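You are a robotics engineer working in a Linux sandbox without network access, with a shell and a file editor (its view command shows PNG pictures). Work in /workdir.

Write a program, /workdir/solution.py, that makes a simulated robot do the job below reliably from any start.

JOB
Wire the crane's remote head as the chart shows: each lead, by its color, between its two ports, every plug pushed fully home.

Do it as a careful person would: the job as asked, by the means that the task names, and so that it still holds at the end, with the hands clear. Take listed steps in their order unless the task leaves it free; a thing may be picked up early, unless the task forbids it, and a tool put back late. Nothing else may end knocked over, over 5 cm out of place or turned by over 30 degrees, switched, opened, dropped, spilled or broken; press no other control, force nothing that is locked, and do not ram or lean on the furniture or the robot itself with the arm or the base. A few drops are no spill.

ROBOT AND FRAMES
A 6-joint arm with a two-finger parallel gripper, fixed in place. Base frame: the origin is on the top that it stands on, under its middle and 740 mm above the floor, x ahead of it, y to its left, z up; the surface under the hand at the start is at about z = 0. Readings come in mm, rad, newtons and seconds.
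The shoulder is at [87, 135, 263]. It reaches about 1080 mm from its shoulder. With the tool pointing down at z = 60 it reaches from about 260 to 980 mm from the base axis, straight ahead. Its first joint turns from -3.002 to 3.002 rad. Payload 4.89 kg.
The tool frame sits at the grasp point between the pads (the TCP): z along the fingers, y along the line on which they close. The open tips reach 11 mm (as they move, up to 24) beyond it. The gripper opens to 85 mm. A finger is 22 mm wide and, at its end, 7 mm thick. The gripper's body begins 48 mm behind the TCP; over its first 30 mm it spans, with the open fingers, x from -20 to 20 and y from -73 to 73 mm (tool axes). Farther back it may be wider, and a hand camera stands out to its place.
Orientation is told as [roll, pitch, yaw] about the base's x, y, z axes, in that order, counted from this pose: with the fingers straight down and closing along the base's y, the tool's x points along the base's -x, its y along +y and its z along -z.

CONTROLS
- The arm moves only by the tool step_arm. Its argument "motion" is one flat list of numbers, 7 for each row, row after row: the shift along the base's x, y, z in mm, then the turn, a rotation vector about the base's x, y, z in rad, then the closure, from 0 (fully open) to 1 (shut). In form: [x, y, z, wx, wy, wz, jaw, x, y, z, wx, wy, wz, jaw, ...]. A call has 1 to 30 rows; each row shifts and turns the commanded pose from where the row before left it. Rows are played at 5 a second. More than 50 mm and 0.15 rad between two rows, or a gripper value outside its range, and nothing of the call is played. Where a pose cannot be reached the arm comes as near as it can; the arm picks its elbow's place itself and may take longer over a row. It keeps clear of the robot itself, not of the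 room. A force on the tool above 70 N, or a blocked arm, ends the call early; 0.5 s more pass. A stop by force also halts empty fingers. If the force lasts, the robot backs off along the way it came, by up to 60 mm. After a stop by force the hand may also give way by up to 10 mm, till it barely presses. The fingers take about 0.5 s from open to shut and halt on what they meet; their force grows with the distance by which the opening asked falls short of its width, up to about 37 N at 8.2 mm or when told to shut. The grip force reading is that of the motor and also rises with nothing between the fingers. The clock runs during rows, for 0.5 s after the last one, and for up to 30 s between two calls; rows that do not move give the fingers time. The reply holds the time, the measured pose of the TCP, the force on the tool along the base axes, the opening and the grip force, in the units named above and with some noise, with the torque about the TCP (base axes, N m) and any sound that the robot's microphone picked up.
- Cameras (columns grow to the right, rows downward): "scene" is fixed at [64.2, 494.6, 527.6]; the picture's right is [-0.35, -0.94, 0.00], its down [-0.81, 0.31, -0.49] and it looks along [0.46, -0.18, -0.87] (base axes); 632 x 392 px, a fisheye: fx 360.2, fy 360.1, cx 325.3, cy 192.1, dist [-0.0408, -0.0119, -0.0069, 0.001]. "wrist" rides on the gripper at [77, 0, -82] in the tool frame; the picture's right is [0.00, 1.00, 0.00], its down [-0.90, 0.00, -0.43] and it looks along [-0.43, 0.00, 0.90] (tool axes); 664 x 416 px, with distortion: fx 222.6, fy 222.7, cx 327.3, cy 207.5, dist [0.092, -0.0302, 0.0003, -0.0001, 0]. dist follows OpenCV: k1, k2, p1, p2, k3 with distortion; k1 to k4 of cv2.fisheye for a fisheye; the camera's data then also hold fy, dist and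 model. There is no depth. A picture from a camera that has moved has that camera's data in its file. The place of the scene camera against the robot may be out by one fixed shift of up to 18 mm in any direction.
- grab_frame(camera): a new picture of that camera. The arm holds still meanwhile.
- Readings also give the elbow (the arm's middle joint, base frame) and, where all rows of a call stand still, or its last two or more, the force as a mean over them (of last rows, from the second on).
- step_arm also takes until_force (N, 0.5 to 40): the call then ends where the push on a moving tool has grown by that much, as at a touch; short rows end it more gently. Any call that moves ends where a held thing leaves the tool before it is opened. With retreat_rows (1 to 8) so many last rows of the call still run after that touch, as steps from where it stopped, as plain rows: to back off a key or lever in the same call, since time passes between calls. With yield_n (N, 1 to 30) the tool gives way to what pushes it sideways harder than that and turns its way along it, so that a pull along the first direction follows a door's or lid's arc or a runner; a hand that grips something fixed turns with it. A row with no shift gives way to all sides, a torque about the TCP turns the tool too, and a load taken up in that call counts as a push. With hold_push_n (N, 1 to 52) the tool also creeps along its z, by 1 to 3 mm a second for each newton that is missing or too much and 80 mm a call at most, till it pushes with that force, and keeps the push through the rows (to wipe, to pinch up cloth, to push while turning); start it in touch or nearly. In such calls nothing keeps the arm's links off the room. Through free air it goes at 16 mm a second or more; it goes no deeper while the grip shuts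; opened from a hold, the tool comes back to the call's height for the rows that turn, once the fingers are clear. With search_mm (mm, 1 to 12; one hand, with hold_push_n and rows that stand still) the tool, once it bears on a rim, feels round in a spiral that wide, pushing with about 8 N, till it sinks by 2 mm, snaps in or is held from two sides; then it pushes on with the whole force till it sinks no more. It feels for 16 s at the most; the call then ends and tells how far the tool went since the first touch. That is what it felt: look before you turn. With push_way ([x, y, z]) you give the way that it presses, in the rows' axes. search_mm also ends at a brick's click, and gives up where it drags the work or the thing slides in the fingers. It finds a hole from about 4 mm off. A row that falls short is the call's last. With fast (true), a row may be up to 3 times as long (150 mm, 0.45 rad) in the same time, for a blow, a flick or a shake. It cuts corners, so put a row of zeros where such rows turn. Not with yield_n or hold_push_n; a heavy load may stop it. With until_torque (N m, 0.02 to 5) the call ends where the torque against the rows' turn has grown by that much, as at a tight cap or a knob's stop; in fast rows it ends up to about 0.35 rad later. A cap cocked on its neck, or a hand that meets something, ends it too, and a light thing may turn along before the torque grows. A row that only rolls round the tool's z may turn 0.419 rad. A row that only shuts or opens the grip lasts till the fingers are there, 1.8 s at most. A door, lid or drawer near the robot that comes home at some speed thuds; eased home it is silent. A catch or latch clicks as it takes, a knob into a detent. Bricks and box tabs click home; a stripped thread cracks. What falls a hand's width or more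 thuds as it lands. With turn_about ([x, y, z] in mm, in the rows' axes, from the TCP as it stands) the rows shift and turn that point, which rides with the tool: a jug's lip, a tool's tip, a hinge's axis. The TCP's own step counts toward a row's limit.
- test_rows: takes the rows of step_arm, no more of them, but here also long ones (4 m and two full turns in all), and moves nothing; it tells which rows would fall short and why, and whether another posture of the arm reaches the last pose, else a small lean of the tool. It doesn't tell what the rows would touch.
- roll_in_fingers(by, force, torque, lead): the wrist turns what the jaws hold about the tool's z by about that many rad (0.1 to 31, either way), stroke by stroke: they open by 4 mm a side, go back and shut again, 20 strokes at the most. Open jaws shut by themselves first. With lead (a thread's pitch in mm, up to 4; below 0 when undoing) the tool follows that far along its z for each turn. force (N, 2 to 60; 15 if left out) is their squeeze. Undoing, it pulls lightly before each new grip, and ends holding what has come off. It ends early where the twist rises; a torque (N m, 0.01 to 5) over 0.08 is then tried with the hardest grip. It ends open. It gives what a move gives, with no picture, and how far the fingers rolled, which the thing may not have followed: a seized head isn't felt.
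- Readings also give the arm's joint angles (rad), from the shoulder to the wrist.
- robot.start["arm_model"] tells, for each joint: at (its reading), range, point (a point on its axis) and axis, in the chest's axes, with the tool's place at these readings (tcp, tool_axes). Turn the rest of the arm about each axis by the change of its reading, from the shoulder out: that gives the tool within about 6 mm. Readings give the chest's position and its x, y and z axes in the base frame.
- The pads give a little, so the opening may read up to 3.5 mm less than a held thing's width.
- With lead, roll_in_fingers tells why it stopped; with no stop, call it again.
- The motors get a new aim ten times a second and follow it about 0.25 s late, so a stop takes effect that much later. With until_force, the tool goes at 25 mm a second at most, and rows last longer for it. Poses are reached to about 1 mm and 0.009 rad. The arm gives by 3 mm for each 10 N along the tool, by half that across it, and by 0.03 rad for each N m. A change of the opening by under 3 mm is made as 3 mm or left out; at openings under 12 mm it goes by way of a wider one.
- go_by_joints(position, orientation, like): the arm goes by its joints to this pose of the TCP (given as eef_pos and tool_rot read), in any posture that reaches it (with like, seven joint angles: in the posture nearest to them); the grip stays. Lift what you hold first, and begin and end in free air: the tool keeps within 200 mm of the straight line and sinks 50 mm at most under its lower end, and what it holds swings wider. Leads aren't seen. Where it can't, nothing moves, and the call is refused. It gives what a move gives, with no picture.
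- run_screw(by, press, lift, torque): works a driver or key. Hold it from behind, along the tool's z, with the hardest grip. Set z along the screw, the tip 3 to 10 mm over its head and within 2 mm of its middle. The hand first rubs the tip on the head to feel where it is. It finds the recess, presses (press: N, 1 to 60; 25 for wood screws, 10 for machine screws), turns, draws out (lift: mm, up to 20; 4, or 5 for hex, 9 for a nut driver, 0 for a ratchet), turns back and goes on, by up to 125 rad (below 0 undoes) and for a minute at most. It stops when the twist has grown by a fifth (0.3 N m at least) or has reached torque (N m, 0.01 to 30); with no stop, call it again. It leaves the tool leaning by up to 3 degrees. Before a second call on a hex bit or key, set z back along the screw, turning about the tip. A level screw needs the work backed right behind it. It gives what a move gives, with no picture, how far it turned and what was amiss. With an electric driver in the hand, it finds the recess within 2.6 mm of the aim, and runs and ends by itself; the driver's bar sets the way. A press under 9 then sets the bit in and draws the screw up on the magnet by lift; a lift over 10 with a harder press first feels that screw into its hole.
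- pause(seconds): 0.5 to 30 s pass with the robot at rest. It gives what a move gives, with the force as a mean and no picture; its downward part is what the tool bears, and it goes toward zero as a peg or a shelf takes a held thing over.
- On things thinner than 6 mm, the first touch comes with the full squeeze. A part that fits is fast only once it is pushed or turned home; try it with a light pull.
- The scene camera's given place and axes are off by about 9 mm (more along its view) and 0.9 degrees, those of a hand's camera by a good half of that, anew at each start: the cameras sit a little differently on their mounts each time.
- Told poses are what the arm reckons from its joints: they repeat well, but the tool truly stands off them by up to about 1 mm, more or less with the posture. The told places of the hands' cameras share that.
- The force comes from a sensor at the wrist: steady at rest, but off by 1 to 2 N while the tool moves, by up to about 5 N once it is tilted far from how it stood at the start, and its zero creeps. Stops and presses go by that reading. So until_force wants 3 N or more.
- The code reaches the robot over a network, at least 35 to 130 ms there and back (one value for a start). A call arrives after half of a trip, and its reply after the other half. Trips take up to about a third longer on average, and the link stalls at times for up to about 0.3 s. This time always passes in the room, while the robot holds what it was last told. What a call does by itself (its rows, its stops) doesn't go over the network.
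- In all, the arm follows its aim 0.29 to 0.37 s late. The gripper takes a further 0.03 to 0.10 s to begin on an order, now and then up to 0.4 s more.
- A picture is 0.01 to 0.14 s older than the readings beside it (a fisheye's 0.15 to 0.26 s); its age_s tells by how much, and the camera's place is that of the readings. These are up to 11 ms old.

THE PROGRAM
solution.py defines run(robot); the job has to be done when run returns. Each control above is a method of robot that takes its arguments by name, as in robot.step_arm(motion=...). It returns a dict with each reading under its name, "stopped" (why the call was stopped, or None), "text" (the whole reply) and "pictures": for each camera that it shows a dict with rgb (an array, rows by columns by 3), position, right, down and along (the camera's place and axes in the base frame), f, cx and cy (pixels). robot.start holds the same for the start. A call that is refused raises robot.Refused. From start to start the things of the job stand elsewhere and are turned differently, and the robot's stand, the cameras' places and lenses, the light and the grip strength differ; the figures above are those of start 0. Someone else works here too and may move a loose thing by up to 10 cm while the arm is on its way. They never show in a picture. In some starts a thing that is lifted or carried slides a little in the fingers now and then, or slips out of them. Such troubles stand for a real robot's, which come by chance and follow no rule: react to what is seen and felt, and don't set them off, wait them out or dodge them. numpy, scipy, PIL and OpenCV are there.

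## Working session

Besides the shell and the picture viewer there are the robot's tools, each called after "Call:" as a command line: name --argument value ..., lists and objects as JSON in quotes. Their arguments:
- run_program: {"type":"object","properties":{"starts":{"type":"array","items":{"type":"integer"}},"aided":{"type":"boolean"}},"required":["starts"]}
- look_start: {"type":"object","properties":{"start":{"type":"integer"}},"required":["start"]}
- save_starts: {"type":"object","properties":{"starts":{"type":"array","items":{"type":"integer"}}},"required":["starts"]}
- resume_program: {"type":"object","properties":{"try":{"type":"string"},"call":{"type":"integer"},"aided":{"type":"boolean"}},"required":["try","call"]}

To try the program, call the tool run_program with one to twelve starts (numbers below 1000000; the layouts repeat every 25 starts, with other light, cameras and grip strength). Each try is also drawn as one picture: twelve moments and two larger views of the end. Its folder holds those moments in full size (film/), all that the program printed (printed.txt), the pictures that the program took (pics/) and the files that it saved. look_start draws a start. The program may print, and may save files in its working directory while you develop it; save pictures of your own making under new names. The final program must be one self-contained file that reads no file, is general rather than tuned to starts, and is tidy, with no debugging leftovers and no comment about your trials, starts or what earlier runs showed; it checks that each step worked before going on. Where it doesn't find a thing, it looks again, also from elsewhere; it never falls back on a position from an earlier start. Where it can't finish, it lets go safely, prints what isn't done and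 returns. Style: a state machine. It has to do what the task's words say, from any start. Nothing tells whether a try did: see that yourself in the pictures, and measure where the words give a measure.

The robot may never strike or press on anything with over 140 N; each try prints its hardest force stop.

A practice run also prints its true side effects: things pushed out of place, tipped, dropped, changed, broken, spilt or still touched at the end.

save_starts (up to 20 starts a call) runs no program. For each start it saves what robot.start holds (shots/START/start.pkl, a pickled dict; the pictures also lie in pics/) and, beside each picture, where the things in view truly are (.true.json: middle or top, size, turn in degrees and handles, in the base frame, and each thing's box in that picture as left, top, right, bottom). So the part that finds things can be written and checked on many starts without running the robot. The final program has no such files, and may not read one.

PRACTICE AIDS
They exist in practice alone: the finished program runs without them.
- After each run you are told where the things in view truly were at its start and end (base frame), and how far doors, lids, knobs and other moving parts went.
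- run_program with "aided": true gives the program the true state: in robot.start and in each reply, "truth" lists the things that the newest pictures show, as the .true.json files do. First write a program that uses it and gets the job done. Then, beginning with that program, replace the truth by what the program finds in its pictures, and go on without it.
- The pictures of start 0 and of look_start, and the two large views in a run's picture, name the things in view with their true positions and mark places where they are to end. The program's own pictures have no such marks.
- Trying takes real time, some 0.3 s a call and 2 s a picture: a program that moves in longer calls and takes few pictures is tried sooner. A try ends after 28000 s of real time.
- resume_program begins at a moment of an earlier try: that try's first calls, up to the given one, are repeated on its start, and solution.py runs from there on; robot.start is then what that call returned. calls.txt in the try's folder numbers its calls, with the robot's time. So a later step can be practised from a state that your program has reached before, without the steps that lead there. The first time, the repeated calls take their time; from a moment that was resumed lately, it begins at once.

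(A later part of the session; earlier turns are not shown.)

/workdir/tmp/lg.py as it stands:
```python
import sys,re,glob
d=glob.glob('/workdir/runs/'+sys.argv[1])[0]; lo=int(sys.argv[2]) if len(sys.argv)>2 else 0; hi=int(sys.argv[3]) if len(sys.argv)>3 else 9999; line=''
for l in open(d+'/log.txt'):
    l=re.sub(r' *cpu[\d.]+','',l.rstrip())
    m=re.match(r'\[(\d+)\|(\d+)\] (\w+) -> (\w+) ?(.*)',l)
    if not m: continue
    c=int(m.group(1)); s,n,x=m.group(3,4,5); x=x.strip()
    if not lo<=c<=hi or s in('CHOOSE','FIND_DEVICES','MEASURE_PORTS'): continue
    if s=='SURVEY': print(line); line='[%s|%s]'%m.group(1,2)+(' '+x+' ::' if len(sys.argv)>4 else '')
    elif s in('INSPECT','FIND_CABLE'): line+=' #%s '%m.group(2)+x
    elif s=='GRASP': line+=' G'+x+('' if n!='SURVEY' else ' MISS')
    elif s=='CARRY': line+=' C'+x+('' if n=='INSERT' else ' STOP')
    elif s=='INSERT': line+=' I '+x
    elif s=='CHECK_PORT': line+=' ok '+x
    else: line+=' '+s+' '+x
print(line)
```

```bash
cd /workdir && sed -n 1,380p dev/p7_job.py
```

```text
# ---------------------------------------------------------------- the job

LOOKOUTS = [  # two rounds of place, yaw and lean
    [((520, 0, 520), 70, 0), ((520, 0, 520), 0, 10), ((520, 0, 520), -80, 25), ((450, -30, 520), -120, 25)],
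    [((450, -450, 520), -100, 10), ((620, -200, 520), -40, 0), ((650, 300, 520), 0, 0), ((480, 420, 520), 30, 10)]]
ROW_VIEWS = [(70, 140, 140, 0, 50), (-110, 140, 140, 0, 50), (-290, 140, 140, 0, 50)]  # u, v, z, turn and lean
PORT_VIEWS = [(-270, 70, 110, -35, 45), (-230, 70, 110, 40, 45), (-200, 130, 120, 85, 5), (-110, 45, 125, 0, 10),
              (-40, 130, 120, -85, 5), (10, 70, 110, -40, 45), (20, 70, 110, 35, 45)]
PLUG_VIEWS = [(30, 62, -15), (30, -62, -15), (-75, 0, 0)]  # ahead of the plug, beside it, and lean
LEAD_VIEWS = [(0, 0), (0, 70), (70, 30), (-70, 30)]  # u and v from its middle
MAIN_SPOTS = [(-290, 130), (-110, 150), (70, 130)]
MORE_SPOTS = [(-200, 300), (0, 300), (-430, 130), (210, 130), (-400, 300), (160, 300)]
ORDER = ("red", "white", "green", "blue")
MOST_TRIES, MOST_CLEARINGS, MOST_TROUBLES = 16, 6, 6
PLUGGING_FOULING, CABLE_FOULING, MOVING_FOULING = 160.0, 500.0, 1500.0  # the most, in cubic mm
SURE_MATCH, LEAST_MATCH = 0.68, 0.5
LEAST_RIG_SCORE = 0.25
CARRY_HEIGHT, HANGING_HEIGHT, LANE_LENGTH = 68.0, 400.0, 280.0
LEAD_SPAN, DRAWN_SPAN = 490.0, 340.0
BROAD_GRIP = 27.0  # N; the broad plug chatters in a harder grip
MOST_PULL = 6.0
TIPPING_ROLL = np.radians(55)
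GIVE = 2.7  # N for each mm that the arm and the pads give under a push
SQUEEZE, SQUEEZE_TRAVEL = 4.5, 8.2  # N for each mm that the fingers are asked past a thing, up to that many mm


class State(Enum):
    FIND_DEVICES = auto()
    MEASURE_PORTS = auto()
    SURVEY = auto()
    CHOOSE = auto()
    INSPECT = auto()
    FIND_CABLE = auto()
    GRASP = auto()
    TIP = auto()
    PARK = auto()
    CARRY = auto()
    INSERT = auto()
    PUT_DOWN = auto()
    PUT_BACK = auto()
    CHECK_PORT = auto()
    PRESS_HOME = auto()
    CHECK_ALL = auto()
    RECOVER = auto()
    FINISH = auto()
    END = auto()


def among(plug, others):
    return any(other.colour == plug.colour and np.linalg.norm(plug.centre - other.centre) < 12 for other in others)


class Job:
    """The state machine: each state is the method of its name, which gives the next state."""

    def __init__(self, robot):
        self.arm = Arm(robot)
        self.rig = None
        self.seated = set()
        self.tries, self.misses = Counter(), Counter()
        self.overviews, self.surveys, self.close_ups, self.spots = [], [], [], []
        self.found = {}  # what may be plugs, by colour and number of surveys
        self.mistaken, self.awkward = [], []  # what was no plug, and plugs that can't be plugged in as they lie
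        self.snagged = set()
        self.plug = self.port = None  # with no port, the plug is only moved aside
        self.seen = self.chosen = self.held = None
        self.overhead = False

    def step(self, state):
        try:
            return getattr(self, state.name.lower())()
        except (self.arm.robot.Refused, ValueError, cv2.error) as trouble:
            print(f"{state.name} failed: {trouble}")
            self.tries["troubles"] += 1
            return State.RECOVER if self.tries["troubles"] <= MOST_TROUBLES else State.END

    # ---- getting about

    @property
    def outward(self):
        return heading(self.rig.inward + np.pi)

    def travel(self, place, angles, **options):
        """Goes to a pose, by way of open air where the straight way comes near the devices; False if it can't."""
        arm, rig = self.arm, self.rig
        opening = max(arm.opening, FULL_OPENING * (1 - arm.closure))
        ends = [np.r_[arm.aim, arm.angles], np.r_[place, np.pad(angles, (0, 3 - len(angles)))]]
        rooms = [clearance(rig, end[:3], end[3:], opening) for end in ends]
        if rooms[1] < min(-5, rooms[0]):
            return False
        for distance in (0, 60, 100, 140, 190, 260):
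            vias = [end + np.r_[max(0, distance - rig.local(end[:3])[1]) * self.outward, 0, 0, 0] for end in ends]
            way = [ends[0], *vias, ends[1]]
            poses = np.concatenate([np.linspace(one, other, 12) for one, other in zip(way, way[1:])])
            if all(clearance(rig, pose[:3], pose[3:], opening) > min(8.5, *rooms) - 0.5 for pose in poses):
                break
        return all(arm.move(goal[:3], goal[3:], **options) for before, goal in zip(way, way[1:])
                   if np.abs(goal - before).max() > 1e-6)

    def survey_from(self, eye, yaw, lean):
        """Takes a picture from as near that place as the hand can safely go."""
        angles = (self.arm.yaw_near(yaw, eye) if abs(yaw - self.arm.free_yaw(eye)) > WRIST_RANGE else yaw, lean)
        place = within_reach(eye - turned(*angles) @ TOOL_DOWN @ CAMERA_PLACE, angles)
        place[2] = max(place[2], 70)
        self.arm.closure = 0.0
        for _ in range(80):
            if clearance(self.rig, place, angles, FULL_OPENING) > 10:
                break
            place = place + 3 * self.outward + 3 * UP * (place[2] < DEVICE_TOP + 25)
        self.travel(place, angles)
        return Survey(self.arm.look(), self.rig)

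    def survey_over(self, u, v, height=260):
        eye = self.rig.point(u, v, height)
        return self.survey_from(eye, self.arm.yaw_near(self.rig.inward + np.pi, eye), np.radians(-15))

    def survey_round(self, point, yaw):
        self.close_ups = [self.survey_from(point + turned(yaw) @ [ahead, side, 160], yaw, np.radians(lean))
                          for ahead, side, lean in PLUG_VIEWS]

    def rise(self, height=110.0):
        if self.arm.place[2] < height - 2:
            self.arm.shift((height - self.arm.place[2]) * UP, step=20)

    # ---- the devices

    def find_devices(self):
        """Looks round from high up, then makes sure of the row from in front of it."""
        arm = self.arm
        self.rig = None
        self.tries["devices"] += 1
        if self.tries["devices"] > 4:
            return State.FINISH
        self.rise(520)
        for place, yaw, lean in LOOKOUTS[1 - self.tries["devices"] % 2]:
            arm.move(place, np.radians([yaw, lean]))
            self.overviews.append(arm.look())
        rig, score = find_rig(self.overviews[-8:])
        for _ in range(3):
            if score < LEAST_RIG_SCORE:
                break
            views = []
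            for place in (rig.point(-160, 220, 480), rig.point(20, 200, 460)):
                angles = (arm.yaw_near(rig.inward, place), np.radians(15))
                arm.move(within_reach(place, angles), angles)
                views.append(arm.look())
            guess, (rig, score) = rig, find_rig(views)
            if score > LEAST_RIG_SCORE and np.linalg.norm(rig.origin - guess.origin) < 80:
                self.rig = rig
                return State.MEASURE_PORTS
        return State.FIND_DEVICES

    def measure_ports(self):
        arm, views = self.arm, []
        for poses, margins in ((ROW_VIEWS, (40, 12)), (PORT_VIEWS, (10, 4))):
            for u, v, z, turn, lean in poses:
                place = self.rig.point(u, v, z)
                arm.move(place, (arm.yaw_near(self.rig.inward, place) + np.radians(turn), np.radians(lean)))
                views.append(arm.look())
            for margin in margins:
                self.rig, seen = fit_rig(views, self.rig, arm.mount, margin)
            if len(set(seen)) < 5:
                arm.mount[:] = 0
                arm.move(arm.aim + 100 * self.outward, (arm.angles[0], 0.0))
                return State.FIND_DEVICES
        return State.SURVEY

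    def is_seated(self, port, survey):
        found = refine(seated_plug(self.rig, port), [survey], (3, 3, 0, 0.05, 0))
        u, v, _ = self.rig.local(found.centre)
        return found.match > LEAST_MATCH and abs(u - port.u) < 6 and -10 < v - BODY_LENGTH / 2 < 5

    def looks_seated(self, port):
        """Looks down along the front at the port, a little from the side."""
        return self.is_seated(port, self.survey_over(port.u + 70 * np.sign(-110 - port.u), 25, 200))

    def check_port(self):
        if self.looks_seated(self.port) or self.feels_home(self.port):
            self.seated.add(self.port)
        return State.SURVEY

    def check_all(self):
        """Looks at each port that was filled, and feels for any plug that doesn't show in it."""
        self.arm.heard.discard("pop")
        self.seated = {port for port in PORTS
                       if port in self.seated and (self.looks_seated(port) or self.feels_home(port))}
        return State.SURVEY if self.unfinished() else State.FINISH

    # ---- choosing a plug

    def open_ports(self, colour):
        return [port for port in PORTS if port.colour == colour and port not in self.seated]

    def anchors(self, colour):
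        return [seated_plug(self.rig, port).centre for port in self.seated if port.colour == colour]

    def unfinished(self):
        return [colour for colour in ORDER if self.open_ports(colour) and self.tries[colour] < MOST_TRIES]

    def loose_plugs(self, colour, least=LEAST_MATCH):
        """The lead's plugs that lie on the table, the one nearest to the row first."""
        key = colour, len(self.surveys)
        if key not in self.found:
            self.found[key] = find_plugs(colour, self.surveys, self.rig)
        plugs = [plug for plug in self.found[key] if plug.match > least and not among(plug, self.mistaken)
                 and all(np.linalg.norm(plug.centre - anchor) < LEAD_SPAN for anchor in self.anchors(colour))]
        return sorted(plugs[:len(self.open_ports(colour))], key=lambda plug: self.rig.local(plug.centre)[1])

    def mates(self, plug):
        """The plug at the lead's other end, if it is loose and seen."""
        return [other for other in self.loose_plugs(plug.colour) if not among(other, [plug])]

    def in_way_of(self, colour):
        """The loose plugs of other leads that lie in this lead's bend, or where its loop will come to lie."""
        return [plug for other in self.unfinished() if other != colour for plug in self.loose_plugs(other)
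                if in_loop(self.rig, colour, plug.centre) or in_bight(self.loose_plugs(colour), plug.centre)]

    def survey(self):
        if "pop" in self.arm.heard:
            return State.CHECK_ALL
        if not self.unfinished():
            return State.PRESS_HOME
        u = self.rig.local(self.arm.place)[0]
        self.surveys = [self.survey_over(*spot) for spot in (MAIN_SPOTS if u < -110 else MAIN_SPOTS[::-1])]
        self.found, self.spots, self.awkward = {}, list(MORE_SPOTS), []
        return State.CHOOSE

    def search(self, colour):
        """Looks from more and more places, until the lead's loose plugs are found; gives those not awkward."""
        ports = self.open_ports(colour)
        self.spots.sort(key=lambda spot: -abs(spot[0] - ports[0].u))
        while len(self.loose_plugs(colour, SURE_MATCH)) < len(ports) and self.spots:
            self.surveys.append(self.survey_over(*self.spots.pop()))
        return [plug for plug in self.loose_plugs(colour) if not among(plug, self.awkward)]

    def choose(self):
        """Picks the next plug. A lead once begun is finished, as two half-plugged leads wind round each other."""
        begun = [colour for colour in self.unfinished() if self.anchors(colour)]
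        colours = sorted(begun or self.unfinished(), key=lambda colour: len(self.in_way_of(colour)))
        self.port, self.overhead = None, False
        for colour in colours:
            plugs = self.search(colour)
            if begun and colour in self.snagged:
                self.snagged.remove(colour)
                self.plug = self.likely_stretch(colour)
                return State.FIND_CABLE
            if plugs and self.in_way_of(colour) and self.tries["clearing", colour] < MOST_CLEARINGS:
                self.tries["clearing", colour] += 1
                return self.clear_away(self.in_way_of(colour)[0])
            if plugs:
                return self.aim_for_port(*self.first_end(plugs))
        return self.stir(colours)

    def clear_away(self, plug):
        """Sets out to park the whole lead of a plug that is in the way, or else to move it a little."""
        plugs = self.search(plug.colour)
        self.overhead = bool(plugs and not self.anchors(plug.colour))
        self.plug = self.first_end(plugs)[0] if self.overhead else plug
        return State.INSPECT if plugs else State.FIND_CABLE

    def stir(self, colours):
        """With no plug ready to go in: moves an awkward one, or draws a hidden one out by its cable."""
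        missing = [colour for colour in colours if not self.loose_plugs(colour)]
        filled = {port for colour in missing for port in self.open_ports(colour) if self.feels_home(port)}
        self.seated |= filled
        options = self.awkward[::-1] + [self.likely_stretch(colour) for colour in missing if not filled]
        if not options:
            return State.SURVEY
        self.plug = options[self.tries["moves"] % len(options)]
        self.tries.update(["moves", ("moves", self.plug.colour)])
        if isinstance(self.plug, Stretch):
            self.mistaken = []
            return State.FIND_CABLE
        return State.INSPECT if self.tries["moves", self.plug.colour] % 3 else State.FIND_CABLE

    def likely_stretch(self, colour):
        """Where to look for a lead's cable: out from its seated plug, or else along the row; elsewhere each time."""
        count = self.tries[colour]
        places = [anchor + (80 + 60 * (count % 3)) * self.outward for anchor in self.anchors(colour)]
        places = places or [self.rig.point(*spot) for spot in MAIN_SPOTS + MORE_SPOTS]
        return Stretch(colour, places[count % len(places)], 0.0)

    def is_hooked(self, inner, outer):
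        """Whether a lead runs round another one so that only a lift by its outer plug draws it free."""
        u, v, _ = self.rig.local(np.mean([plug.centre - 65 * heading(plug.yaw) for plug in (inner, outer)], 0))
        on_top = dict.fromkeys((inner, outer))
        for along, out in LEAD_VIEWS:
            survey = self.survey_over(u + along, v + out, 165)
            on_top.update({plug: starts_on_top(plug, survey) for plug in on_top if on_top[plug] is None})
            if None not in on_top.values():
                break
        return bool(on_top[outer] and not on_top[inner])

    def first_end(self, plugs):
        """The plug by which to take a lead, and whether the lead is hooked round another one."""
        hooked = len(plugs) == 2 and self.is_hooked(*plugs)
        return plugs[-1 if hooked != (plugs[0].colour in self.snagged) else 0], hooked

    def aim_for_port(self, plug, hooked):
        """Picks the port that keeps the lead's bend, and whether the lead must first be lifted clear."""
        colour, mates = plug.colour, self.mates(plug)
        apart = mates[0].centre - plug.centre if mates else np.zeros(3)
        left = plug.axes[:, 1] if np.linalg.norm(apart) < 130 else heading(self.rig.angle)
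        self.plug, self.port = plug, self.open_ports(colour)[-1 if apart @ left > 0 else 0]
        hemmed_in = any(in_loop(self.rig, port.colour, end.centre) for port in self.seated for end in [plug] + mates)
        self.overhead = not self.anchors(colour) and (
            hooked or hemmed_in or not mates or among(mates[0], self.awkward) or colour in self.snagged)
        return State.INSPECT

    # ---- taking a plug

    def loop_side(self):
        """To which side along the row the lead must bend from its seated plug; 0 if it has none."""
        return sum(np.sign(self.open_ports(port.colour)[0].u - port.u)
                   for port in self.seated if port.colour == self.plug.colour)

    def swing(self):
        """The turn that points the plug at its port and leaves the lead as a plain loop."""
        bias = self.loop_side() * np.radians(60)
        return wrap(self.rig.inward - self.plug.yaw + bias) - bias

    def grasps(self):
        if self.port:
            return list(plugging_grasps(self.plug, self.swing(), seated_plug(self.rig, self.port).centre))
        return list(moving_grasps(self.plug))

    def way_to_port(self, grasp):
        if not self.port:
            return []
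        hold = grasp.hold(grasp.place, turned(*grasp.angles))
        return [self.holding_pose(hold, 70, CARRY_HEIGHT), self.holding_pose(hold, 0)]

    def best_grasp(self, options, most_fouling):
        """The best grasp that the arm can make and follow up, or None."""
        options = sorted(((grasp, drawback + 120 * self.misses[grasp.kind]) for grasp, drawback in options),
                         key=lambda option: option[1])
        barred = []
        while True:
            cost, best = np.inf, None
            for grasp, drawback in options:
                if (drawback < cost and tuple(grasp.angles) not in barred
                        and clearance(self.rig, grasp.place, grasp.angles, grasp.opening, self.seated) > 2.5
                        and all(clearance(self.rig, *pose, grasp.plug.section[0]) > -1 for pose in self.way_to_port(grasp))
                        and (fouling := grasp.fouling(self.close_ups)) < most_fouling
                        and drawback + max(0, fouling - 60) < cost):
                    cost, best = drawback + max(0, fouling - 60), grasp
            if not best or self.arm.reaches((best.place + 55 * UP, best.angles), (best.place, best.angles),
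                                            *self.way_to_port(best)):
                return best
            barred.append(tuple(best.angles))

    def inspect(self):
        """Looks at the plug from three sides and plans the grasp."""
        plug, options = self.plug, self.grasps()
        self.survey_round(plug.centre, options[0][0].yaw if options else self.arm.yaw_near(plug.yaw, plug.centre))
        found = plug_at(plug.colour, plug.centre, self.close_ups)
        found = found and posed(found, self.close_ups)
        if not found or found.match < LEAST_MATCH + 0.05:
            self.mistaken.append(plug)
            self.awkward = [other for other in self.awkward if not among(other, [plug])]
            return State.CHOOSE
        self.seen, self.plug = found, found.flat() if found.on_side else found
        self.chosen = self.best_grasp(self.grasps(), PLUGGING_FOULING if self.port else MOVING_FOULING)
        if self.chosen:
            return State.GRASP
        self.awkward.append(plug)
        return State.CHOOSE if self.port or self.overhead else State.FIND_CABLE

    def find_cable(self):
        """Plans to take the lead by its cable, near a plug that can't be taken."""
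        plug = self.plug
        u, v, _ = self.rig.local(plug.centre)
        point = self.rig.point(u, max(v, 70), 0)
        self.survey_round(point, self.arm.yaw_near(self.rig.inward, point))
        stretches = [stretch for stretch in find_stretches(plug.colour, self.close_ups, self.rig, point)
                     if stretch.centre[2] < 15
                     or all(np.linalg.norm(stretch.centre - anchor) > 150 for anchor in self.anchors(plug.colour))]
        self.chosen = self.best_grasp(cable_grasps(stretches, plug.centre), CABLE_FOULING)
```

```bash
cd /workdir && sed -n 381,760p dev/p7_job.py
```

```text
        if self.chosen:
            self.plug = self.chosen.plug
            return State.GRASP
        self.tries[plug.colour] += 1
        return State.SURVEY

    def look_again(self):
        """Corrects the grasp by a picture from just over the plug; False if the plug isn't as it was."""
        grasp, survey = self.chosen, Survey(self.arm.look(), self.rig)
        seen, reverse = (refine(replace(self.seen, yaw=self.seen.yaw + half), [survey], (2, 2, 0, 0.05, 0))
                         for half in (0, np.pi))
        if seen.match < max(LEAST_MATCH, reverse.match - 0.03) or np.linalg.norm(seen.centre - self.seen.centre) > 5:
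            self.tries["doubts"] += 1
            return self.tries["doubts"] % 3 == 0
        if not seen.on_side:
            self.plug = refine(grasp.plug, self.close_ups + [survey], (2, 2, 0, 0.05, 0))
            self.chosen = replace(grasp, plug=self.plug, yaw=grasp.yaw + wrap(self.plug.yaw - grasp.plug.yaw))
        return True

    def grasp(self):
        arm, grasp = self.arm, self.chosen
        by_cable = isinstance(self.plug, Stretch)
        arm.closure = 1 - grasp.opening / FULL_OPENING
        self.tries[self.plug.colour] += 1
        self.misses[grasp.kind] += 1
        if not (self.travel(grasp.place + 60 * UP, grasp.angles)
                and arm.move(grasp.place + 25 * UP, step=15, until_force=6) and (by_cable or self.look_again())):
            return self.let_go()
        grasp = self.chosen
        arm.move(grasp.place + 14 * UP, grasp.angles)
        if not arm.move(grasp.place, step=3, until_force=6):
            arm.shift(1.5 * UP)
        arm.set_opening(0)
        self.held = grasp.hold(arm.place, arm.axes)
        if arm.opening < 3 and not by_cable:
            return self.let_go()
        width, height = self.plug.section
        if self.overhead and not self.port and arm.opening > height - 2:
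            return State.PARK
        if width > height and height - 1 < arm.opening < (width + height) / 2:
            return State.TIP
        if self.port and arm.place[2] < grasp.place[2] + 4 and self.holds():
            return State.CARRY
        return State.PUT_DOWN

    def holds(self):
        """Whether the fingers hold the plug as it must go in; a round nose goes in at any roll."""
        width = self.plug.section[0]
        return width - 1.5 < self.arm.opening < width + (6.5 if self.plug.colour == "red" else 1.5)

    def held_centre(self):
        return self.arm.place + self.arm.axes @ self.held.offset

    # ---- laying down

    def resting_place(self, spot, angles):
        """Where the hand sets what it holds on the table at a spot."""
        axes, width = turned(*angles), self.arm.opening
        place = spot - axes @ self.held.offset
        by_fingers = finger_drop(axes, width + 8) + finger_reach(width) * axes[2, 2]
        by_plug = self.plug.section[1] / 2 - (axes @ self.held.offset)[2]
        return np.r_[place[:2], max(by_fingers, by_plug) + 1]

    def strain(self, place, angles):
        """What speaks against a pose: that it is hard to reach, or tight."""
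        room = clearance(self.rig, place, angles, self.chosen.opening, self.seated)
        return 20 * overreach(place, angles) + 40 * max(0, 12 - room)

    def clear_spot(self, angles):
        """A place near the held plug with room for the fingers and the hand, and in no lead's way."""
        rig, colour, start = self.rig, self.plug.colour, self.held_centre() * [1, 1, 0]
        by_cable = isinstance(self.plug, Stretch)
        axes = turned(angles[0] + self.plug.yaw - self.held.yaw)
        area = np.stack(np.meshgrid(np.arange(-18, 31, 3), np.arange(-30, 31, 3), [3]), -1).reshape(-1, 3) @ axes.T
        mates = [] if by_cable else self.mates(self.plug)
        loops = {port.colour for port in self.seated} - {colour}
        homeward = 0.5 * self.tries["laid", colour] * bool(self.anchors(colour) and not by_cable)
        home = rig.point(self.open_ports(colour)[0].u, 150)
        tethers = [(anchor, max(150, np.linalg.norm(start - anchor)) if by_cable else 250)
                   for anchor in self.anchors(colour)]

        def drawback(spot):
            (u, v, _), place = rig.local(spot), self.resting_place(spot, angles)
            return (3 * covered(spot + area, self.surveys + self.close_ups).sum()
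                    + abs(np.linalg.norm(spot - start) - 90 * by_cable) - 0.4 * (spot - start) @ axes[:, 0] * (not by_cable)
                    + 10 * max(0, (150 if by_cable else 90) - v) + 2 * max(0, v - 260) + 5 * max(0, abs(u + 110) - 330)
                    + self.strain(place, angles) + homeward * np.linalg.norm(spot - home)
                    + sum(50 * max(0, np.linalg.norm(spot - anchor) - slack) for anchor, slack in tethers)
                    + sum(400 * (np.prod((np.array([start, spot]) - mate.centre) @ mate.axes[:, 1]) < 0)
                          + 10 * max(0, 45 - np.linalg.norm(spot - mate.centre)) for mate in mates)
                    + sum(300 * in_loop(rig, loop, spot - 20 * self.outward) for loop in loops))

        return min((start + distance * heading(turn) for distance in (30, 45, 60, 80, 100, 125, 150, 180, 220)
                    for turn in np.arange(20) * np.pi / 10), key=drawback)

    def laying_angles(self, yaw, roll):
        """The hand's angles for laying the plug down, turned toward yaw as far as the wrist allows."""
        middle = self.arm.free_yaw(self.arm.place)
        return np.clip(yaw, middle - WRIST_RANGE, middle + WRIST_RANGE), self.held.lean, roll

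    def lay(self, spot, angles, height):
        """Carries what the fingers hold at a height over the table, and sets it on a spot."""
        arm = self.arm
        self.tries["laid", self.plug.colour] += 1
        arm.closure = 1.0
        arm.shift(max(0, height + 25 - arm.place[2]) * UP + 3 * self.outward, step=6)
        self.travel(self.resting_place(spot, angles) + height * UP, angles, step=10, until_force=MOST_PULL)
        arm.move(self.resting_place(self.held_centre(), arm.angles), step=4, until_force=6)

    def put_down(self):
        """Lays what the fingers hold on a clear spot; the plug of a begun lead is turned toward its port."""
        arm, by_cable = self.arm, isinstance(self.plug, Stretch)
        if not self.port:
            self.misses[self.chosen.kind] -= 1
        if arm.opening > 3 or by_cable:
            yaw = arm.angles[0]
            if self.anchors(self.plug.colour) and not by_cable:
                yaw += np.clip(self.held.yaw + self.swing() - yaw, -0.8, 0.8)
            angles = self.laying_angles(yaw, self.held.roll)
            self.lay(self.clear_spot(angles), angles, 18 if arm.place[2] < 45 else 55)
        return self.let_go()

    def put_back(self):
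        """Lays a plug where it was taken from, as its lead has slack for that."""
        if self.arm.opening > 3:
            self.lay(self.plug.centre, (self.held.yaw, self.held.lean, self.held.roll), 40)
        return self.let_go()

    def drawn_out(self, angles):
        """A clear spot for the held plug, so far out from its seated mate that the lead lies open."""
        anchor = self.anchors(self.plug.colour)[0] * [1, 1, 0]
        area = np.stack(np.meshgrid(*[np.arange(-36, 37, 3)] * 2, [3]), -1).reshape(-1, 3)
        turns = np.radians(np.arange(-40, 41, 10))

        def spot(turn):
            return anchor + DRAWN_SPAN * heading(self.rig.inward + np.pi + turn)

        return spot(min(turns, key=lambda turn: covered(spot(turn) + area, self.surveys).sum() + 40 * abs(turn)
                        + self.strain(self.resting_place(spot(turn), angles), angles)))

    def tip(self):
        """Rolls a plug that lay on its side onto a face; a begun lead is drawn out, lest its twist roll it back."""
        arm, side = self.arm, self.loop_side()
        self.tries["tips"] += 1
        way = (-1) ** self.tries["tips"] * np.sign(np.cos(self.held.yaw - self.plug.yaw))
        yaw = self.held.yaw + (self.swing() + side * 0.75 * np.pi) * abs(side)
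        for turn, roll in product((0.0, -0.6 * side or 0.6), (way * TIPPING_ROLL, -way * TIPPING_ROLL)):
            angles = self.laying_angles(yaw + turn, roll)
            spot = self.drawn_out(angles) if side else self.clear_spot(angles)
            if not self.strain(self.resting_place(spot, angles), angles):
                self.misses[self.chosen.kind] -= 1
                self.lay(spot, angles, 55)
                arm.set_opening(arm.opening + 8)
                arm.shift(35 * arm.axes[:, 2], step=5)
                return self.let_go()
        return State.PUT_DOWN

    def let_go(self):
        self.arm.set_opening(self.chosen.opening)
        self.rise()
        return State.SURVEY

    # ---- lifting a lead clear

    def lane(self, end, angles, yaw):
        """Where to dangle a lead so as to pay it out along yaw toward end, and what speaks against that place."""
        wanted = np.r_[end[:2], HANGING_HEIGHT] - LANE_LENGTH * heading(yaw)
        area = np.stack(np.meshgrid(*[np.arange(-80, 81, 4)] * 2, [3 - HANGING_HEIGHT]), -1).reshape(-1, 3)
        place = within_reach(wanted, angles)
        return place, 4 * np.linalg.norm(place - wanted) + 0.2 * covered(place + area, self.surveys).sum()

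    def way_overhead(self, end, angles, yaw, bulge=0.0):
        """Poses that lift the whole lead clear of the others and pay it out along yaw toward end."""
        u, v, _ = self.rig.local(self.arm.aim)
        top, hanging = self.rig.point(u, max(v, 160), HANGING_HEIGHT), self.lane(end, angles, yaw)[0]
        return [(within_reach(top, self.arm.angles), self.arm.angles), (hanging, angles),
                (within_reach((hanging + end) / 2 + 50 * UP + bulge * self.outward, angles), angles)]

    def draw_along(self, way):
        """Carries the plug through the poses; False if it slips out or its lead snags."""
        self.snagged.discard(self.plug.colour)
        for pose in way:
            arrived = self.travel(*pose, step=20, until_force=MOST_PULL)
            if self.arm.opening < min(self.plug.section) - 2:
                return False
            if not arrived:
                self.snagged.add(self.plug.colour)
                return False
        return True

    def parking_pose(self, spot, yaw):
        """The hand's pose that lays the held plug on a spot, pointing along yaw."""
        angles = (self.arm.yaw_near(yaw + self.held.yaw - self.plug.yaw, spot), self.held.lean, self.held.roll)
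        return self.resting_place(spot, angles), angles

    def parking_drawback(self, spot, yaw):
        place, angles = self.parking_pose(spot, yaw)
        hanging, drawback = self.lane(place, angles, yaw)
        strip = np.stack(np.meshgrid(np.arange(-200, 45, 4), np.arange(-36, 37, 4), [3]), -1).reshape(-1, 3)
        u, v, _ = self.rig.local(np.array([spot, hanging])).T
        home = np.mean([port.u for port in self.open_ports(self.plug.colour)])
        return (drawback + 0.5 * covered(spot + strip @ turned(yaw).T, self.surveys).sum()
                + self.strain(place, angles) + 15 * abs(angles[0] - self.arm.angles[0])
                + 500 * (abs(angles[0] - self.arm.free_yaw(spot)) > WRIST_RANGE - 0.5)
                + np.sum(3 * np.maximum(0, abs(v - 310) - 25) + 0.3 * abs(u - home)))

    def park(self):
        """Lifts the held lead out of the others and lays it along the row, beyond where the loops will lie."""
        arm, rig = self.arm, self.rig
        options = [(rig.point(u, v), rig.inward + np.radians(turn)) for u, v, turn
                   in product(range(-450, 151, 50), (270, 310, 350), (-105, -90, -75, 75, 90, 105))]
        spot, yaw = min(options, key=lambda option: self.parking_drawback(*option))
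        place, angles = self.parking_pose(spot, yaw)
        self.misses[self.chosen.kind] -= 1
        arm.shift((CARRY_HEIGHT - self.plug.centre[2]) * UP, step=15)
        if not self.draw_along(self.way_overhead(place, angles, yaw, 110) + [(place + 25 * UP, angles)]):
            return State.PUT_BACK
        arm.move(place, step=4, until_force=6)
        return self.let_go()

    # ---- plugging in

    def holding_pose(self, hold, gap, height=PORT_HEIGHT):
        """The hand's pose that brings a plug, held so, before its port, gap short of home."""
        centre = seated_plug(self.rig, self.port, gap).centre + (height - PORT_HEIGHT) * UP
        angles = (hold.yaw + self.swing(), hold.lean, hold.roll)
        return centre - turned(*angles) @ hold.offset, angles

    def gap(self):
        """How far the held plug is from home."""
        return self.rig.local(self.held_centre())[1] - BODY_LENGTH / 2

    def carry(self):
        arm, colour = self.arm, self.plug.colour
        arm.shift((CARRY_HEIGHT - self.plug.centre[2]) * UP, step=15)
        way = [self.holding_pose(self.held, 70, CARRY_HEIGHT),
               self.holding_pose(self.held, NOSES[colour][0] + 14, PORT_HEIGHT + 14)]
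        if self.overhead:
            yaw = min(self.rig.inward + np.radians(np.arange(-60, 61, 10)),
                      key=lambda yaw: 60 * abs(yaw - self.rig.inward) + self.lane(*way[0], yaw)[1])
            way = self.way_overhead(*way[0], yaw) + way
        if not self.draw_along(way):
            return State.PUT_BACK
        return State.INSERT if self.holds() else State.PUT_DOWN

    def at_rim(self):
        return self.gap() > NOSES[self.port.colour][0] - 2.8

    def nudge(self, rest):
        """Goes a short step toward the port; gives the push, counted from the force at rest."""
        self.arm.play([np.r_[-2.5 * self.outward, 0, 0, 0], np.zeros(6), np.zeros(6)])
        return (self.arm.force - rest) @ self.outward

    @property
    def snapped(self):
        return "snap" in self.arm.heard

    def grip_to_push(self, colour):
        excess = self.arm.reading["grip_force"] - BROAD_GRIP
        if colour == "white" and excess > 0:
            self.arm.set_opening(BODIES[colour][0] - SQUEEZE_TRAVEL + excess / SQUEEZE)

    def push_home(self, rest):
        """Pushes on in short steps till the plug has snapped in and is home, or is stopped before."""
        for _ in range(14):
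            before = self.gap()
            push = self.nudge(rest)
            on_rim = before - self.gap() < 0.55 and self.at_rim()
            if push > 19 or push > 9 and (self.snapped or on_rim) or self.gap() < -3:
                break

    def press(self, rows, force, **options):
        """Plays rows under a steady push toward the port."""
        arm = self.arm
        arm.play(rows, hold_push_n=force, push_way=(-self.outward).tolist(), **options)
        arm.aim, arm.aim_axes, arm.angles = arm.place, arm.axes, arm.measured_angles()

    def rock(self):
        """Rocks a wedged plug up and down about its tip, pushing all the while."""
        self.arm.set_opening(0)
        for way in (1, -1, -1, 1) * 3:
            if self.snapped or self.gap() < -7:
                break
            tip = self.held_centre() - (BODY_LENGTH / 2 + NOSES[self.port.colour][0]) * self.outward
            rows = [np.r_[0, 0, 0, way * np.radians(2) * heading(self.rig.angle)]] * 4
            self.press(rows, 18, turn_about=(tip - self.arm.place).tolist())
        if self.snapped:
            self.press(np.zeros((3, 6)), 15)

    def insert(self):
        """Pushes the plug in; feels round for the hole if it meets the rim, and rocks it if it wedges."""
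        arm, gap = self.arm, NOSES[self.port.colour][0] + 4
        arm.move(*self.holding_pose(self.held, gap), step=10)
        arm.shift(seated_plug(self.rig, self.port, gap).centre - self.held_centre())
        self.grip_to_push(self.port.colour)
        arm.heard.discard("snap")
        rest = arm.force
        self.push_home(rest)
        if not self.snapped and self.at_rim():
            arm.move(arm.place + self.outward)
            self.press(np.zeros((3, 6)), 10, search_mm=5)
            if not self.snapped:
                self.push_home(rest)
        if not self.snapped and not self.at_rim():
            self.rock()
        if not self.snapped:
            arm.move(arm.place + 25 * self.outward, step=6)
            return State.PUT_DOWN
        self.misses[self.chosen.kind] -= 1
        self.release(rest)
        return State.CHECK_PORT

    def release(self, rest):
        """Eases the push on a seated plug, opens the fingers and lifts the hand."""
        arm = self.arm
        arm.shift(self.outward * max(0.0, (arm.force - rest) @ self.outward - 3) / GIVE)
        arm.set_opening(arm.opening + 14)
        self.rise()

    def feels_home(self, port):
        """Grips where the port's plug should sit and pushes it to a firm stop; where it can't grip, it looks."""
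        arm, plug = self.arm, seated_plug(self.rig, port)
        grasp = Grasp(plug, arm.yaw_near(self.rig.inward, plug.centre), 0.0, 0.0, 4.0, 3.0, plug.section[0] + 14)
        arm.closure = 1 - grasp.opening / FULL_OPENING
        if not (self.travel(grasp.place + 50 * UP, grasp.angles) and arm.move(grasp.place, step=8, until_force=5)):
            self.rise()
            return self.looks_seated(port)
        rest = arm.force
        arm.set_opening(0)
        self.grip_to_push(port.colour)
        firm = arm.opening > plug.section[0] - 2.5 and any(self.nudge(rest) > 17 for _ in range(6))
        self.release(rest)
        return firm

    def press_home(self):
        """Pushes each seated plug once more, as the work on the others may have drawn it back a little."""
        self.seated = {port for port in PORTS if port in self.seated and self.feels_home(port)}
        return State.CHECK_ALL

    # ---- ending

    def recover(self):
        """After a state has failed: sets down what the fingers hold and takes the job up again."""
        arm = self.arm
        arm.aim, arm.aim_axes, arm.angles = arm.place, arm.axes, arm.measured_angles()
        if arm.reading["grip_force"] > 10 and self.held:
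            arm.move(self.resting_place(self.held_centre(), arm.angles), step=4, until_force=6)
            self.let_go()
        if self.tries["troubles"] >= MOST_TROUBLES:
            return State.FINISH
        return State.SURVEY if self.surveys else State.FIND_DEVICES

    def finish(self):
        self.arm.set_opening(FULL_OPENING)
        if self.rig:
            u, v, z = self.rig.local(self.arm.place)
            self.arm.move(self.rig.point(u, max(v, 180), max(z, 220)), (self.arm.angles[0], 0.0))
        return State.END


def run(robot):
    job, state = Job(robot), State.FIND_DEVICES
    while state is not State.END:
        state = job.step(state)
    missing = [f"{port.colour} plug in {port}" for port in PORTS if port not in job.seated]
    print("Not done: " + ", ".join(missing) if missing else "All eight plugs are home.")
```

```bash
cd /workdir && for r in 200 202 206 216 209; do echo "== $r"; python tmp/lg.py 044_start$r | cut -c1-330; done
```

```text
== 200

[33|16] #20 R(32,63,7) h-104 m0.84 >165 {FL-18 r-7 b2 op28 sw104 f33 c4} Gw13.3 C(0.4,-0.3,0.1) p0 I 1.3:13 ok 
[76|26] #29 R(55,123,7) h-46 m0.87 >60 {L0 b4 op28 sw46 f0 c45} Gw13.3 C(0.8,-0.5,0.3) p2 I 1.3:13 ok 
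[114|35] #39 W(-196,63,7) h91 m0.86 >-390 {L0 r-7 b4 hi op36 sw-91 f26 c12} Gw21.2 C STOP PUT_BACK 
[143|43] #47 W(-193,64,7) h95 m0.85 >-390 {L0 r-13 b4 op36 sw-95 f52 c20} Gw22.0 C(0.0,-0.1,0.1) p0 I 10.4:-0 8.5:4 8.6:10 srch4.4 4.4:7 4.3:17 4.0:24 r3.2 r4.0 r2.7 r1.8 r-0.3 r-7.1 PUT_DOWN 
[192|52] #56 W(-372,27,11) h6 m0.93 p5 ERR(-0,1,2) dy0 tp1 >-390 {none of 392} #59 W(-215,122,7) h64 m0.91 >-275 HIGH {L20 b2 op36 sw-64 f0 c4} Gw21.2 Clane(-95,311)>(-275,96) (0.3,-0.2,0.7) p1 I -0.4:13 ok 
[246|65] #69 W(-210,375,7) h170 m0.85 >-390 {FL-33 b0 op36 sw190 f0 c49} Gw20.8 C(0.2,-0.2,0.3) p3 I 0.2:13 ok 
[290|75] #79 G(-37,175,7) h-92 m0.87 >0 {FL-33 b0 op30 sw92 f0 c57} Gw15.2 C STOP PUT_BACK 
[317|83] #87 G(-39,177,7) h-95 m0.87 >0 {FL-18 b2 op30 sw95 f0 c58} Gw15.2 C(0.6,-0.5,0.5) p0 I 0.7:14 ok 
[360|93] #96 G(-36,227,7) h-88 m0.87 >-155 {FL-33 b0 op30 sw88 f0 c114} Gw15.2 C(0.5,-1.1,-0.1) p0 I 0.8:11S ok 
[399|102] #108 B(-175,230,7) h57 m0.85 >-215 {L0 b4 op30 sw-57 f0 c70} Gw15.2 C(0.6,-0.4,0.2) p3 I 0.6:12S ok 
[445|114] #117 B(-137,271,7) h101 m0.86 >-60 {L0 b4 op30 sw-101 f0 c101} Gw14.8 C(0.9,-0.3,0.7) p0 I 0.6:10S ok 
[485|123] PRESS_HOME  CHECK_ALL  FINISH 
== 202

[33|16] #20 R(11,80,7) h-109 m0.85 >165 {FL-33 r-7 b0 hi op28 sw109 f80 c8} Gw13.2 C(0.6,0.2,0.4) p0 I -1.4:18S ok 
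[78|26] #29 R(38,131,7) h-61 m0.88 >60 {FL-33 b0 hi op28 sw61 f19 c49} Gw13.2 C(1.2,0.1,-0.1) p0 I 1.1:13S ok 
[116|35] #40 W(-263,91,7) h62 m0.90 >-275 HIGH {L0 b4 op36 sw-62 f0 c24} Gw21.3 Clane(-95,304)>(-275,90) (-0.2,0.6,-0.0) p-1 I -0.0:15 ok 
[162|46] #49 W(-302,381,7) h78 m0.76 ERR(-34,177,-0) dy-79 tp0 >-390 #52 W(-126,343,7) h157 m0.84 >-390 {FL-33 b0 op36 sw203 f0 c26} Gw20.7 C(-0.6,0.5,0.1) p0 I -0.2:14 ok 
[209|58] #62 G(-113,147,7) h-111 m0.88 >0 {FL-33 b0 op30 sw111 f0 c57} Gw15.3 C(0.5,0.3,0.8) p1 I 0.8:12S ok 
[251|68] #71 G(-87,195,7) h-75 m0.88 >-155 {FL-33 b0 op30 sw75 f0 c91} Gw15.3 C(0.1,0.3,0.4) p0 I 0.8:13S ok 
[290|77] #81 B(-296,165,7) h158 m0.79 >-60 HIGH {L0 r-19 b12 op24 sw-158 f114 c37} Gw16.5 PUT_DOWN to(-216,165) TIP
[316|85] #89 B(-244,163,7) h147 m0.86 >-215 {L0 b4 op30 sw-147 f3 c28} Gw14.7 C(1.5,0.4,-0.2) p0 I 1.5:17 ok 
[360|95] CHECK_ALL seated?-275 False m0.00(2,-7,0) true(29,58,-31)
[382|102] #105 W(-247,72,8) h35 m0.85 p-8 >-275 {L0 r-19 b12 op30 sw-35 f98 c36} Gw30.0 MISS
[403|109] #112 W(-251,68,8) h29 m0.84 p-4 >-275 {none of 320} #115 Wc(-287,139,2) h-164 >aside {FL0 b0 op22 f0 c24} Gw2.7 PUT_DOWN to(-330,153)
[434|118] #121 W(-295,81,7) h31 m0.86 ERR(-0,-1,-1) dy1 tp-4 >-275 {FL-33 r-13 b-3 op30 sw-31 f114 c21} Gw22.5 PUT_DOWN to(-275,138) TIP
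[461|125] #128 W(-270,127,8) h35 m0.87 p-5 >-275 {L20 b2 op36 sw-35 f13 c44} Gw21.3 C(-0.0,0.0,1.1) p2 I 0.1:13 ok 
[500|134] #137 B(-207,245,7) h111 m0.84 >-60 {L20 b2 op30 sw-111 f0 c33} Gw15.3 C(0.1,0.2,-0.6) p0 I 0.6:11S ok 
[541|143] PRESS_HOME  CHECK_ALL  FINISH 
== 206

[33|16] #20 R(124,64,6) h-58 m0.79 >165 {FL-33 b8 hi op28 sw58 f64 c30} Gw12.9 C(-0.4,-0.0,-0.8) p3 I 0.1:11S ok 
[77|26] #29 R(95,111,6) h-34 m0.86 >60 {L0 b4 op28 sw34 f0 c23} Gw13.2 C(0.1,-0.2,0.2) p0 I 0.3:17 ok 
[117|35] #39 W(-250,88,6) h88 m0.89 >-390 {L0 r-7 b4 op36 sw-88 f0 c31} Gw21.6 C(-0.5,0.3,-0.5) p0 I 8.3:1 6.1:4(-1,6) 5.7:9 5.7:20 r5.8 r5.7 r6.0 r5.8 r6.0 r5.8 r5.8 r5.7 r5.7 r5.8 r5.9 r5.8 PUT_DOWN to(-432,85) TIP
[171|44] #48 W(-432,81,6) h-2 m0.91 >-390 {L20 r-7 b2 op36 sw2 f0 c72} Gw21.6 C(-0.2,0.5,-0.1) p0 I -0.5:15 ok 
[212|54] #57 W(-253,144,6) h61 m0.93 >-275 {L20 b2 op36 sw-61 f0 c29} Gw21.3 C(-0.4,-0.5,0.6) p0 I -0.5:15 ok 
[253|63] #67 G(-148,61,7) h-114 m0.86 >0 {FL0 r-7 b4 op30 sw114 f0 c6} Gw15.3 C(1.2,-0.8,0.2) p4 I 14.9:-0 13.0:4 11.9:7(2,-5) 11.9:16 srch7.3 1.2:15 ok 
[298|73] #76 G(-65,116,7) h-61 m0.82 >-155 {FL-33 b0 op30 sw61 f0 c28} Gw15.3 C(0.9,0.3,0.5) p0 I 0.6:11S ok 
[337|82] #89 B(-237,208,7) h63 m0.83 >-215 {L0 b4 op30 sw-63 f0 c54} Gw14.7 C(1.0,-0.2,-0.3) p0 I 0.6:14 ok 
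[385|95] #98 B(-183,266,7) h110 m0.82 >-60 {L0 b4 op30 sw-110 f0 c96} Gw14.7 C(0.3,-0.2,0.7) p1 I 0.5:12 ok 
[425|104] PRESS_HOME  CHECK_ALL  FINISH 
== 216

[33|16] #20 R(57,65,6) h-86 m0.87 >165 {FL-18 b2 op28 sw86 f41 c6} Gw13.2 C(0.1,-0.3,0.2) p0 I 0.5:16 ok 
[77|26] #29 R(54,123,6) h-50 m0.88 >60 {L20 b2 op28 sw50 f43 c45} Gw13.2 C(4.1,-0.2,4.1) p-1 I 4.8:12(2,-5)S ok 
[116|35] #39 W(-188,77,6) h89 m0.85 >-390 {L0 r-7 b4 hi op36 sw-89 f37 c23} Gw21.2 C(0.4,-0.0,-0.2) p1 I 10.3:0 8.1:2 7.1:6 7.1:14 srch7.6 7.1:8 7.0:17 PUT_DOWN to(-404,91) TIP
[161|44] #48 W(-406,67,6) h-9 m0.92 >-390 {L20 b2 op36 sw9 f0 c55} Gw20.8 C(0.0,-0.7,-0.2) p3 I 0.1:17 ok 
[202|54] #57 W(-207,134,6) h64 m0.90 >-275 {L20 b2 op36 sw-64 f0 c15} Gw20.8 C(0.4,0.1,0.4) p0 I 0.2:16 ok 
[243|63] #68 G(-114,62,7) h-113 m0.88 >0 {FL0 r-7 b4 op30 sw113 f0 c7} Gw15.5 C(1.1,-0.5,-0.0) p0 I 14.9:-0 12.4:-0 11.5:5 11.5:12 srch7.0 7.0:7 6.9:12 6.8:18 6.6:25 r6.3 r4.7 r2.2 r0.8S r0.8S ok 
[297|74] #77 G(-91,98,7) h-77 m0.88 >-155 {FL-33 b0 op30 sw77 f0 c13} Gw15.2 C(0.7,-0.3,-0.4) p1 I 0.7:15 ok 
[337|83] #88 B(-214,185,7) h62 m0.86 >-215 {L0 b4 op30 sw-62 f0 c43} Gw14.8 C(1.1,-0.4,0.8) p0 I 1.3:15 ok 
[381|94] #97 B(-196,233,7) h80 m0.85 >-60 {L0 b4 op30 sw-80 f0 c74} Gw15.2 C(1.3,-0.5,0.6) p1 I 1.3:12S ok 
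[420|103] PRESS_HOME  CHECK_ALL  FINISH 
== 209

[33|16] #20 R(70,83,7) h-128 m0.84 >60 HIGH {FL-18 b-1 hi op28 sw128 f100 c8} Gw13.1 Clane(-120,307)>(60,93) (1.2,-0.3,-0.2) p1 I 1.0:11S ok 
[79|26] #29 R(-109,335,7) h-151 m0.84 ERR(4,-5,-0) dy86 tp1 >165 {L0 b4 op28 sw-209 f0 c157} Gw13.1 C(3.0,4.6,0.8) p1 y-70 I -0.3:15 ok 
[121|35] #39 W(-273,78,7) h76 m0.89 >-390 {L0 b4 op36 sw-76 f3 c13} Gw21.3 C(0.3,0.1,0.5) p0 I 0.1:9(4,-11)S ok 
[161|45] #48 W(-261,129,7) h76 m0.90 >-275 {L0 b4 op36 sw-76 f37 c26} Gw21.3 C(0.0,0.3,0.5) p0 I -0.1:16 ok 
[201|54] #58 B(-203,55,7) h79 m0.80 >-215 {L20 r-13 b10 op30 sw-79 f45 c3} Gw15.6 C(1.0,1.8,-0.1) p0 I 14.5:-0 14.0:4 14.0:11 srch10.0 9.4:17 9.2:23 r8.5 r8.7 r9.5 r5.3 r5.0 r4.7 r-0.7S r-0.8S ok 
[251|64] #67 B(-201,76,7) h4 m0.83 >-60 {L20 b10 op30 sw-4 f38 c26} Gw14.8 C(0.7,0.2,0.1) p0 I 0.6:15 ok 
[293|73] #77 G(-36,184,7) h-123 m0.88 >0 {FL-33 b0 op30 sw123 f0 c40} Gw14.8 C(1.9,-0.2,-0.6) p0 I 1.1:12S ok 
[335|83] #86 G(-8,228,7) h-123 m0.88 >-155 {FL-33 b0 op30 sw123 f0 c81} Gw15.2 C(0.9,0.6,-0.2) p0 I 1.3:13 ok 
[375|92] PRESS_HOME  CHECK_ALL  FINISH 
```

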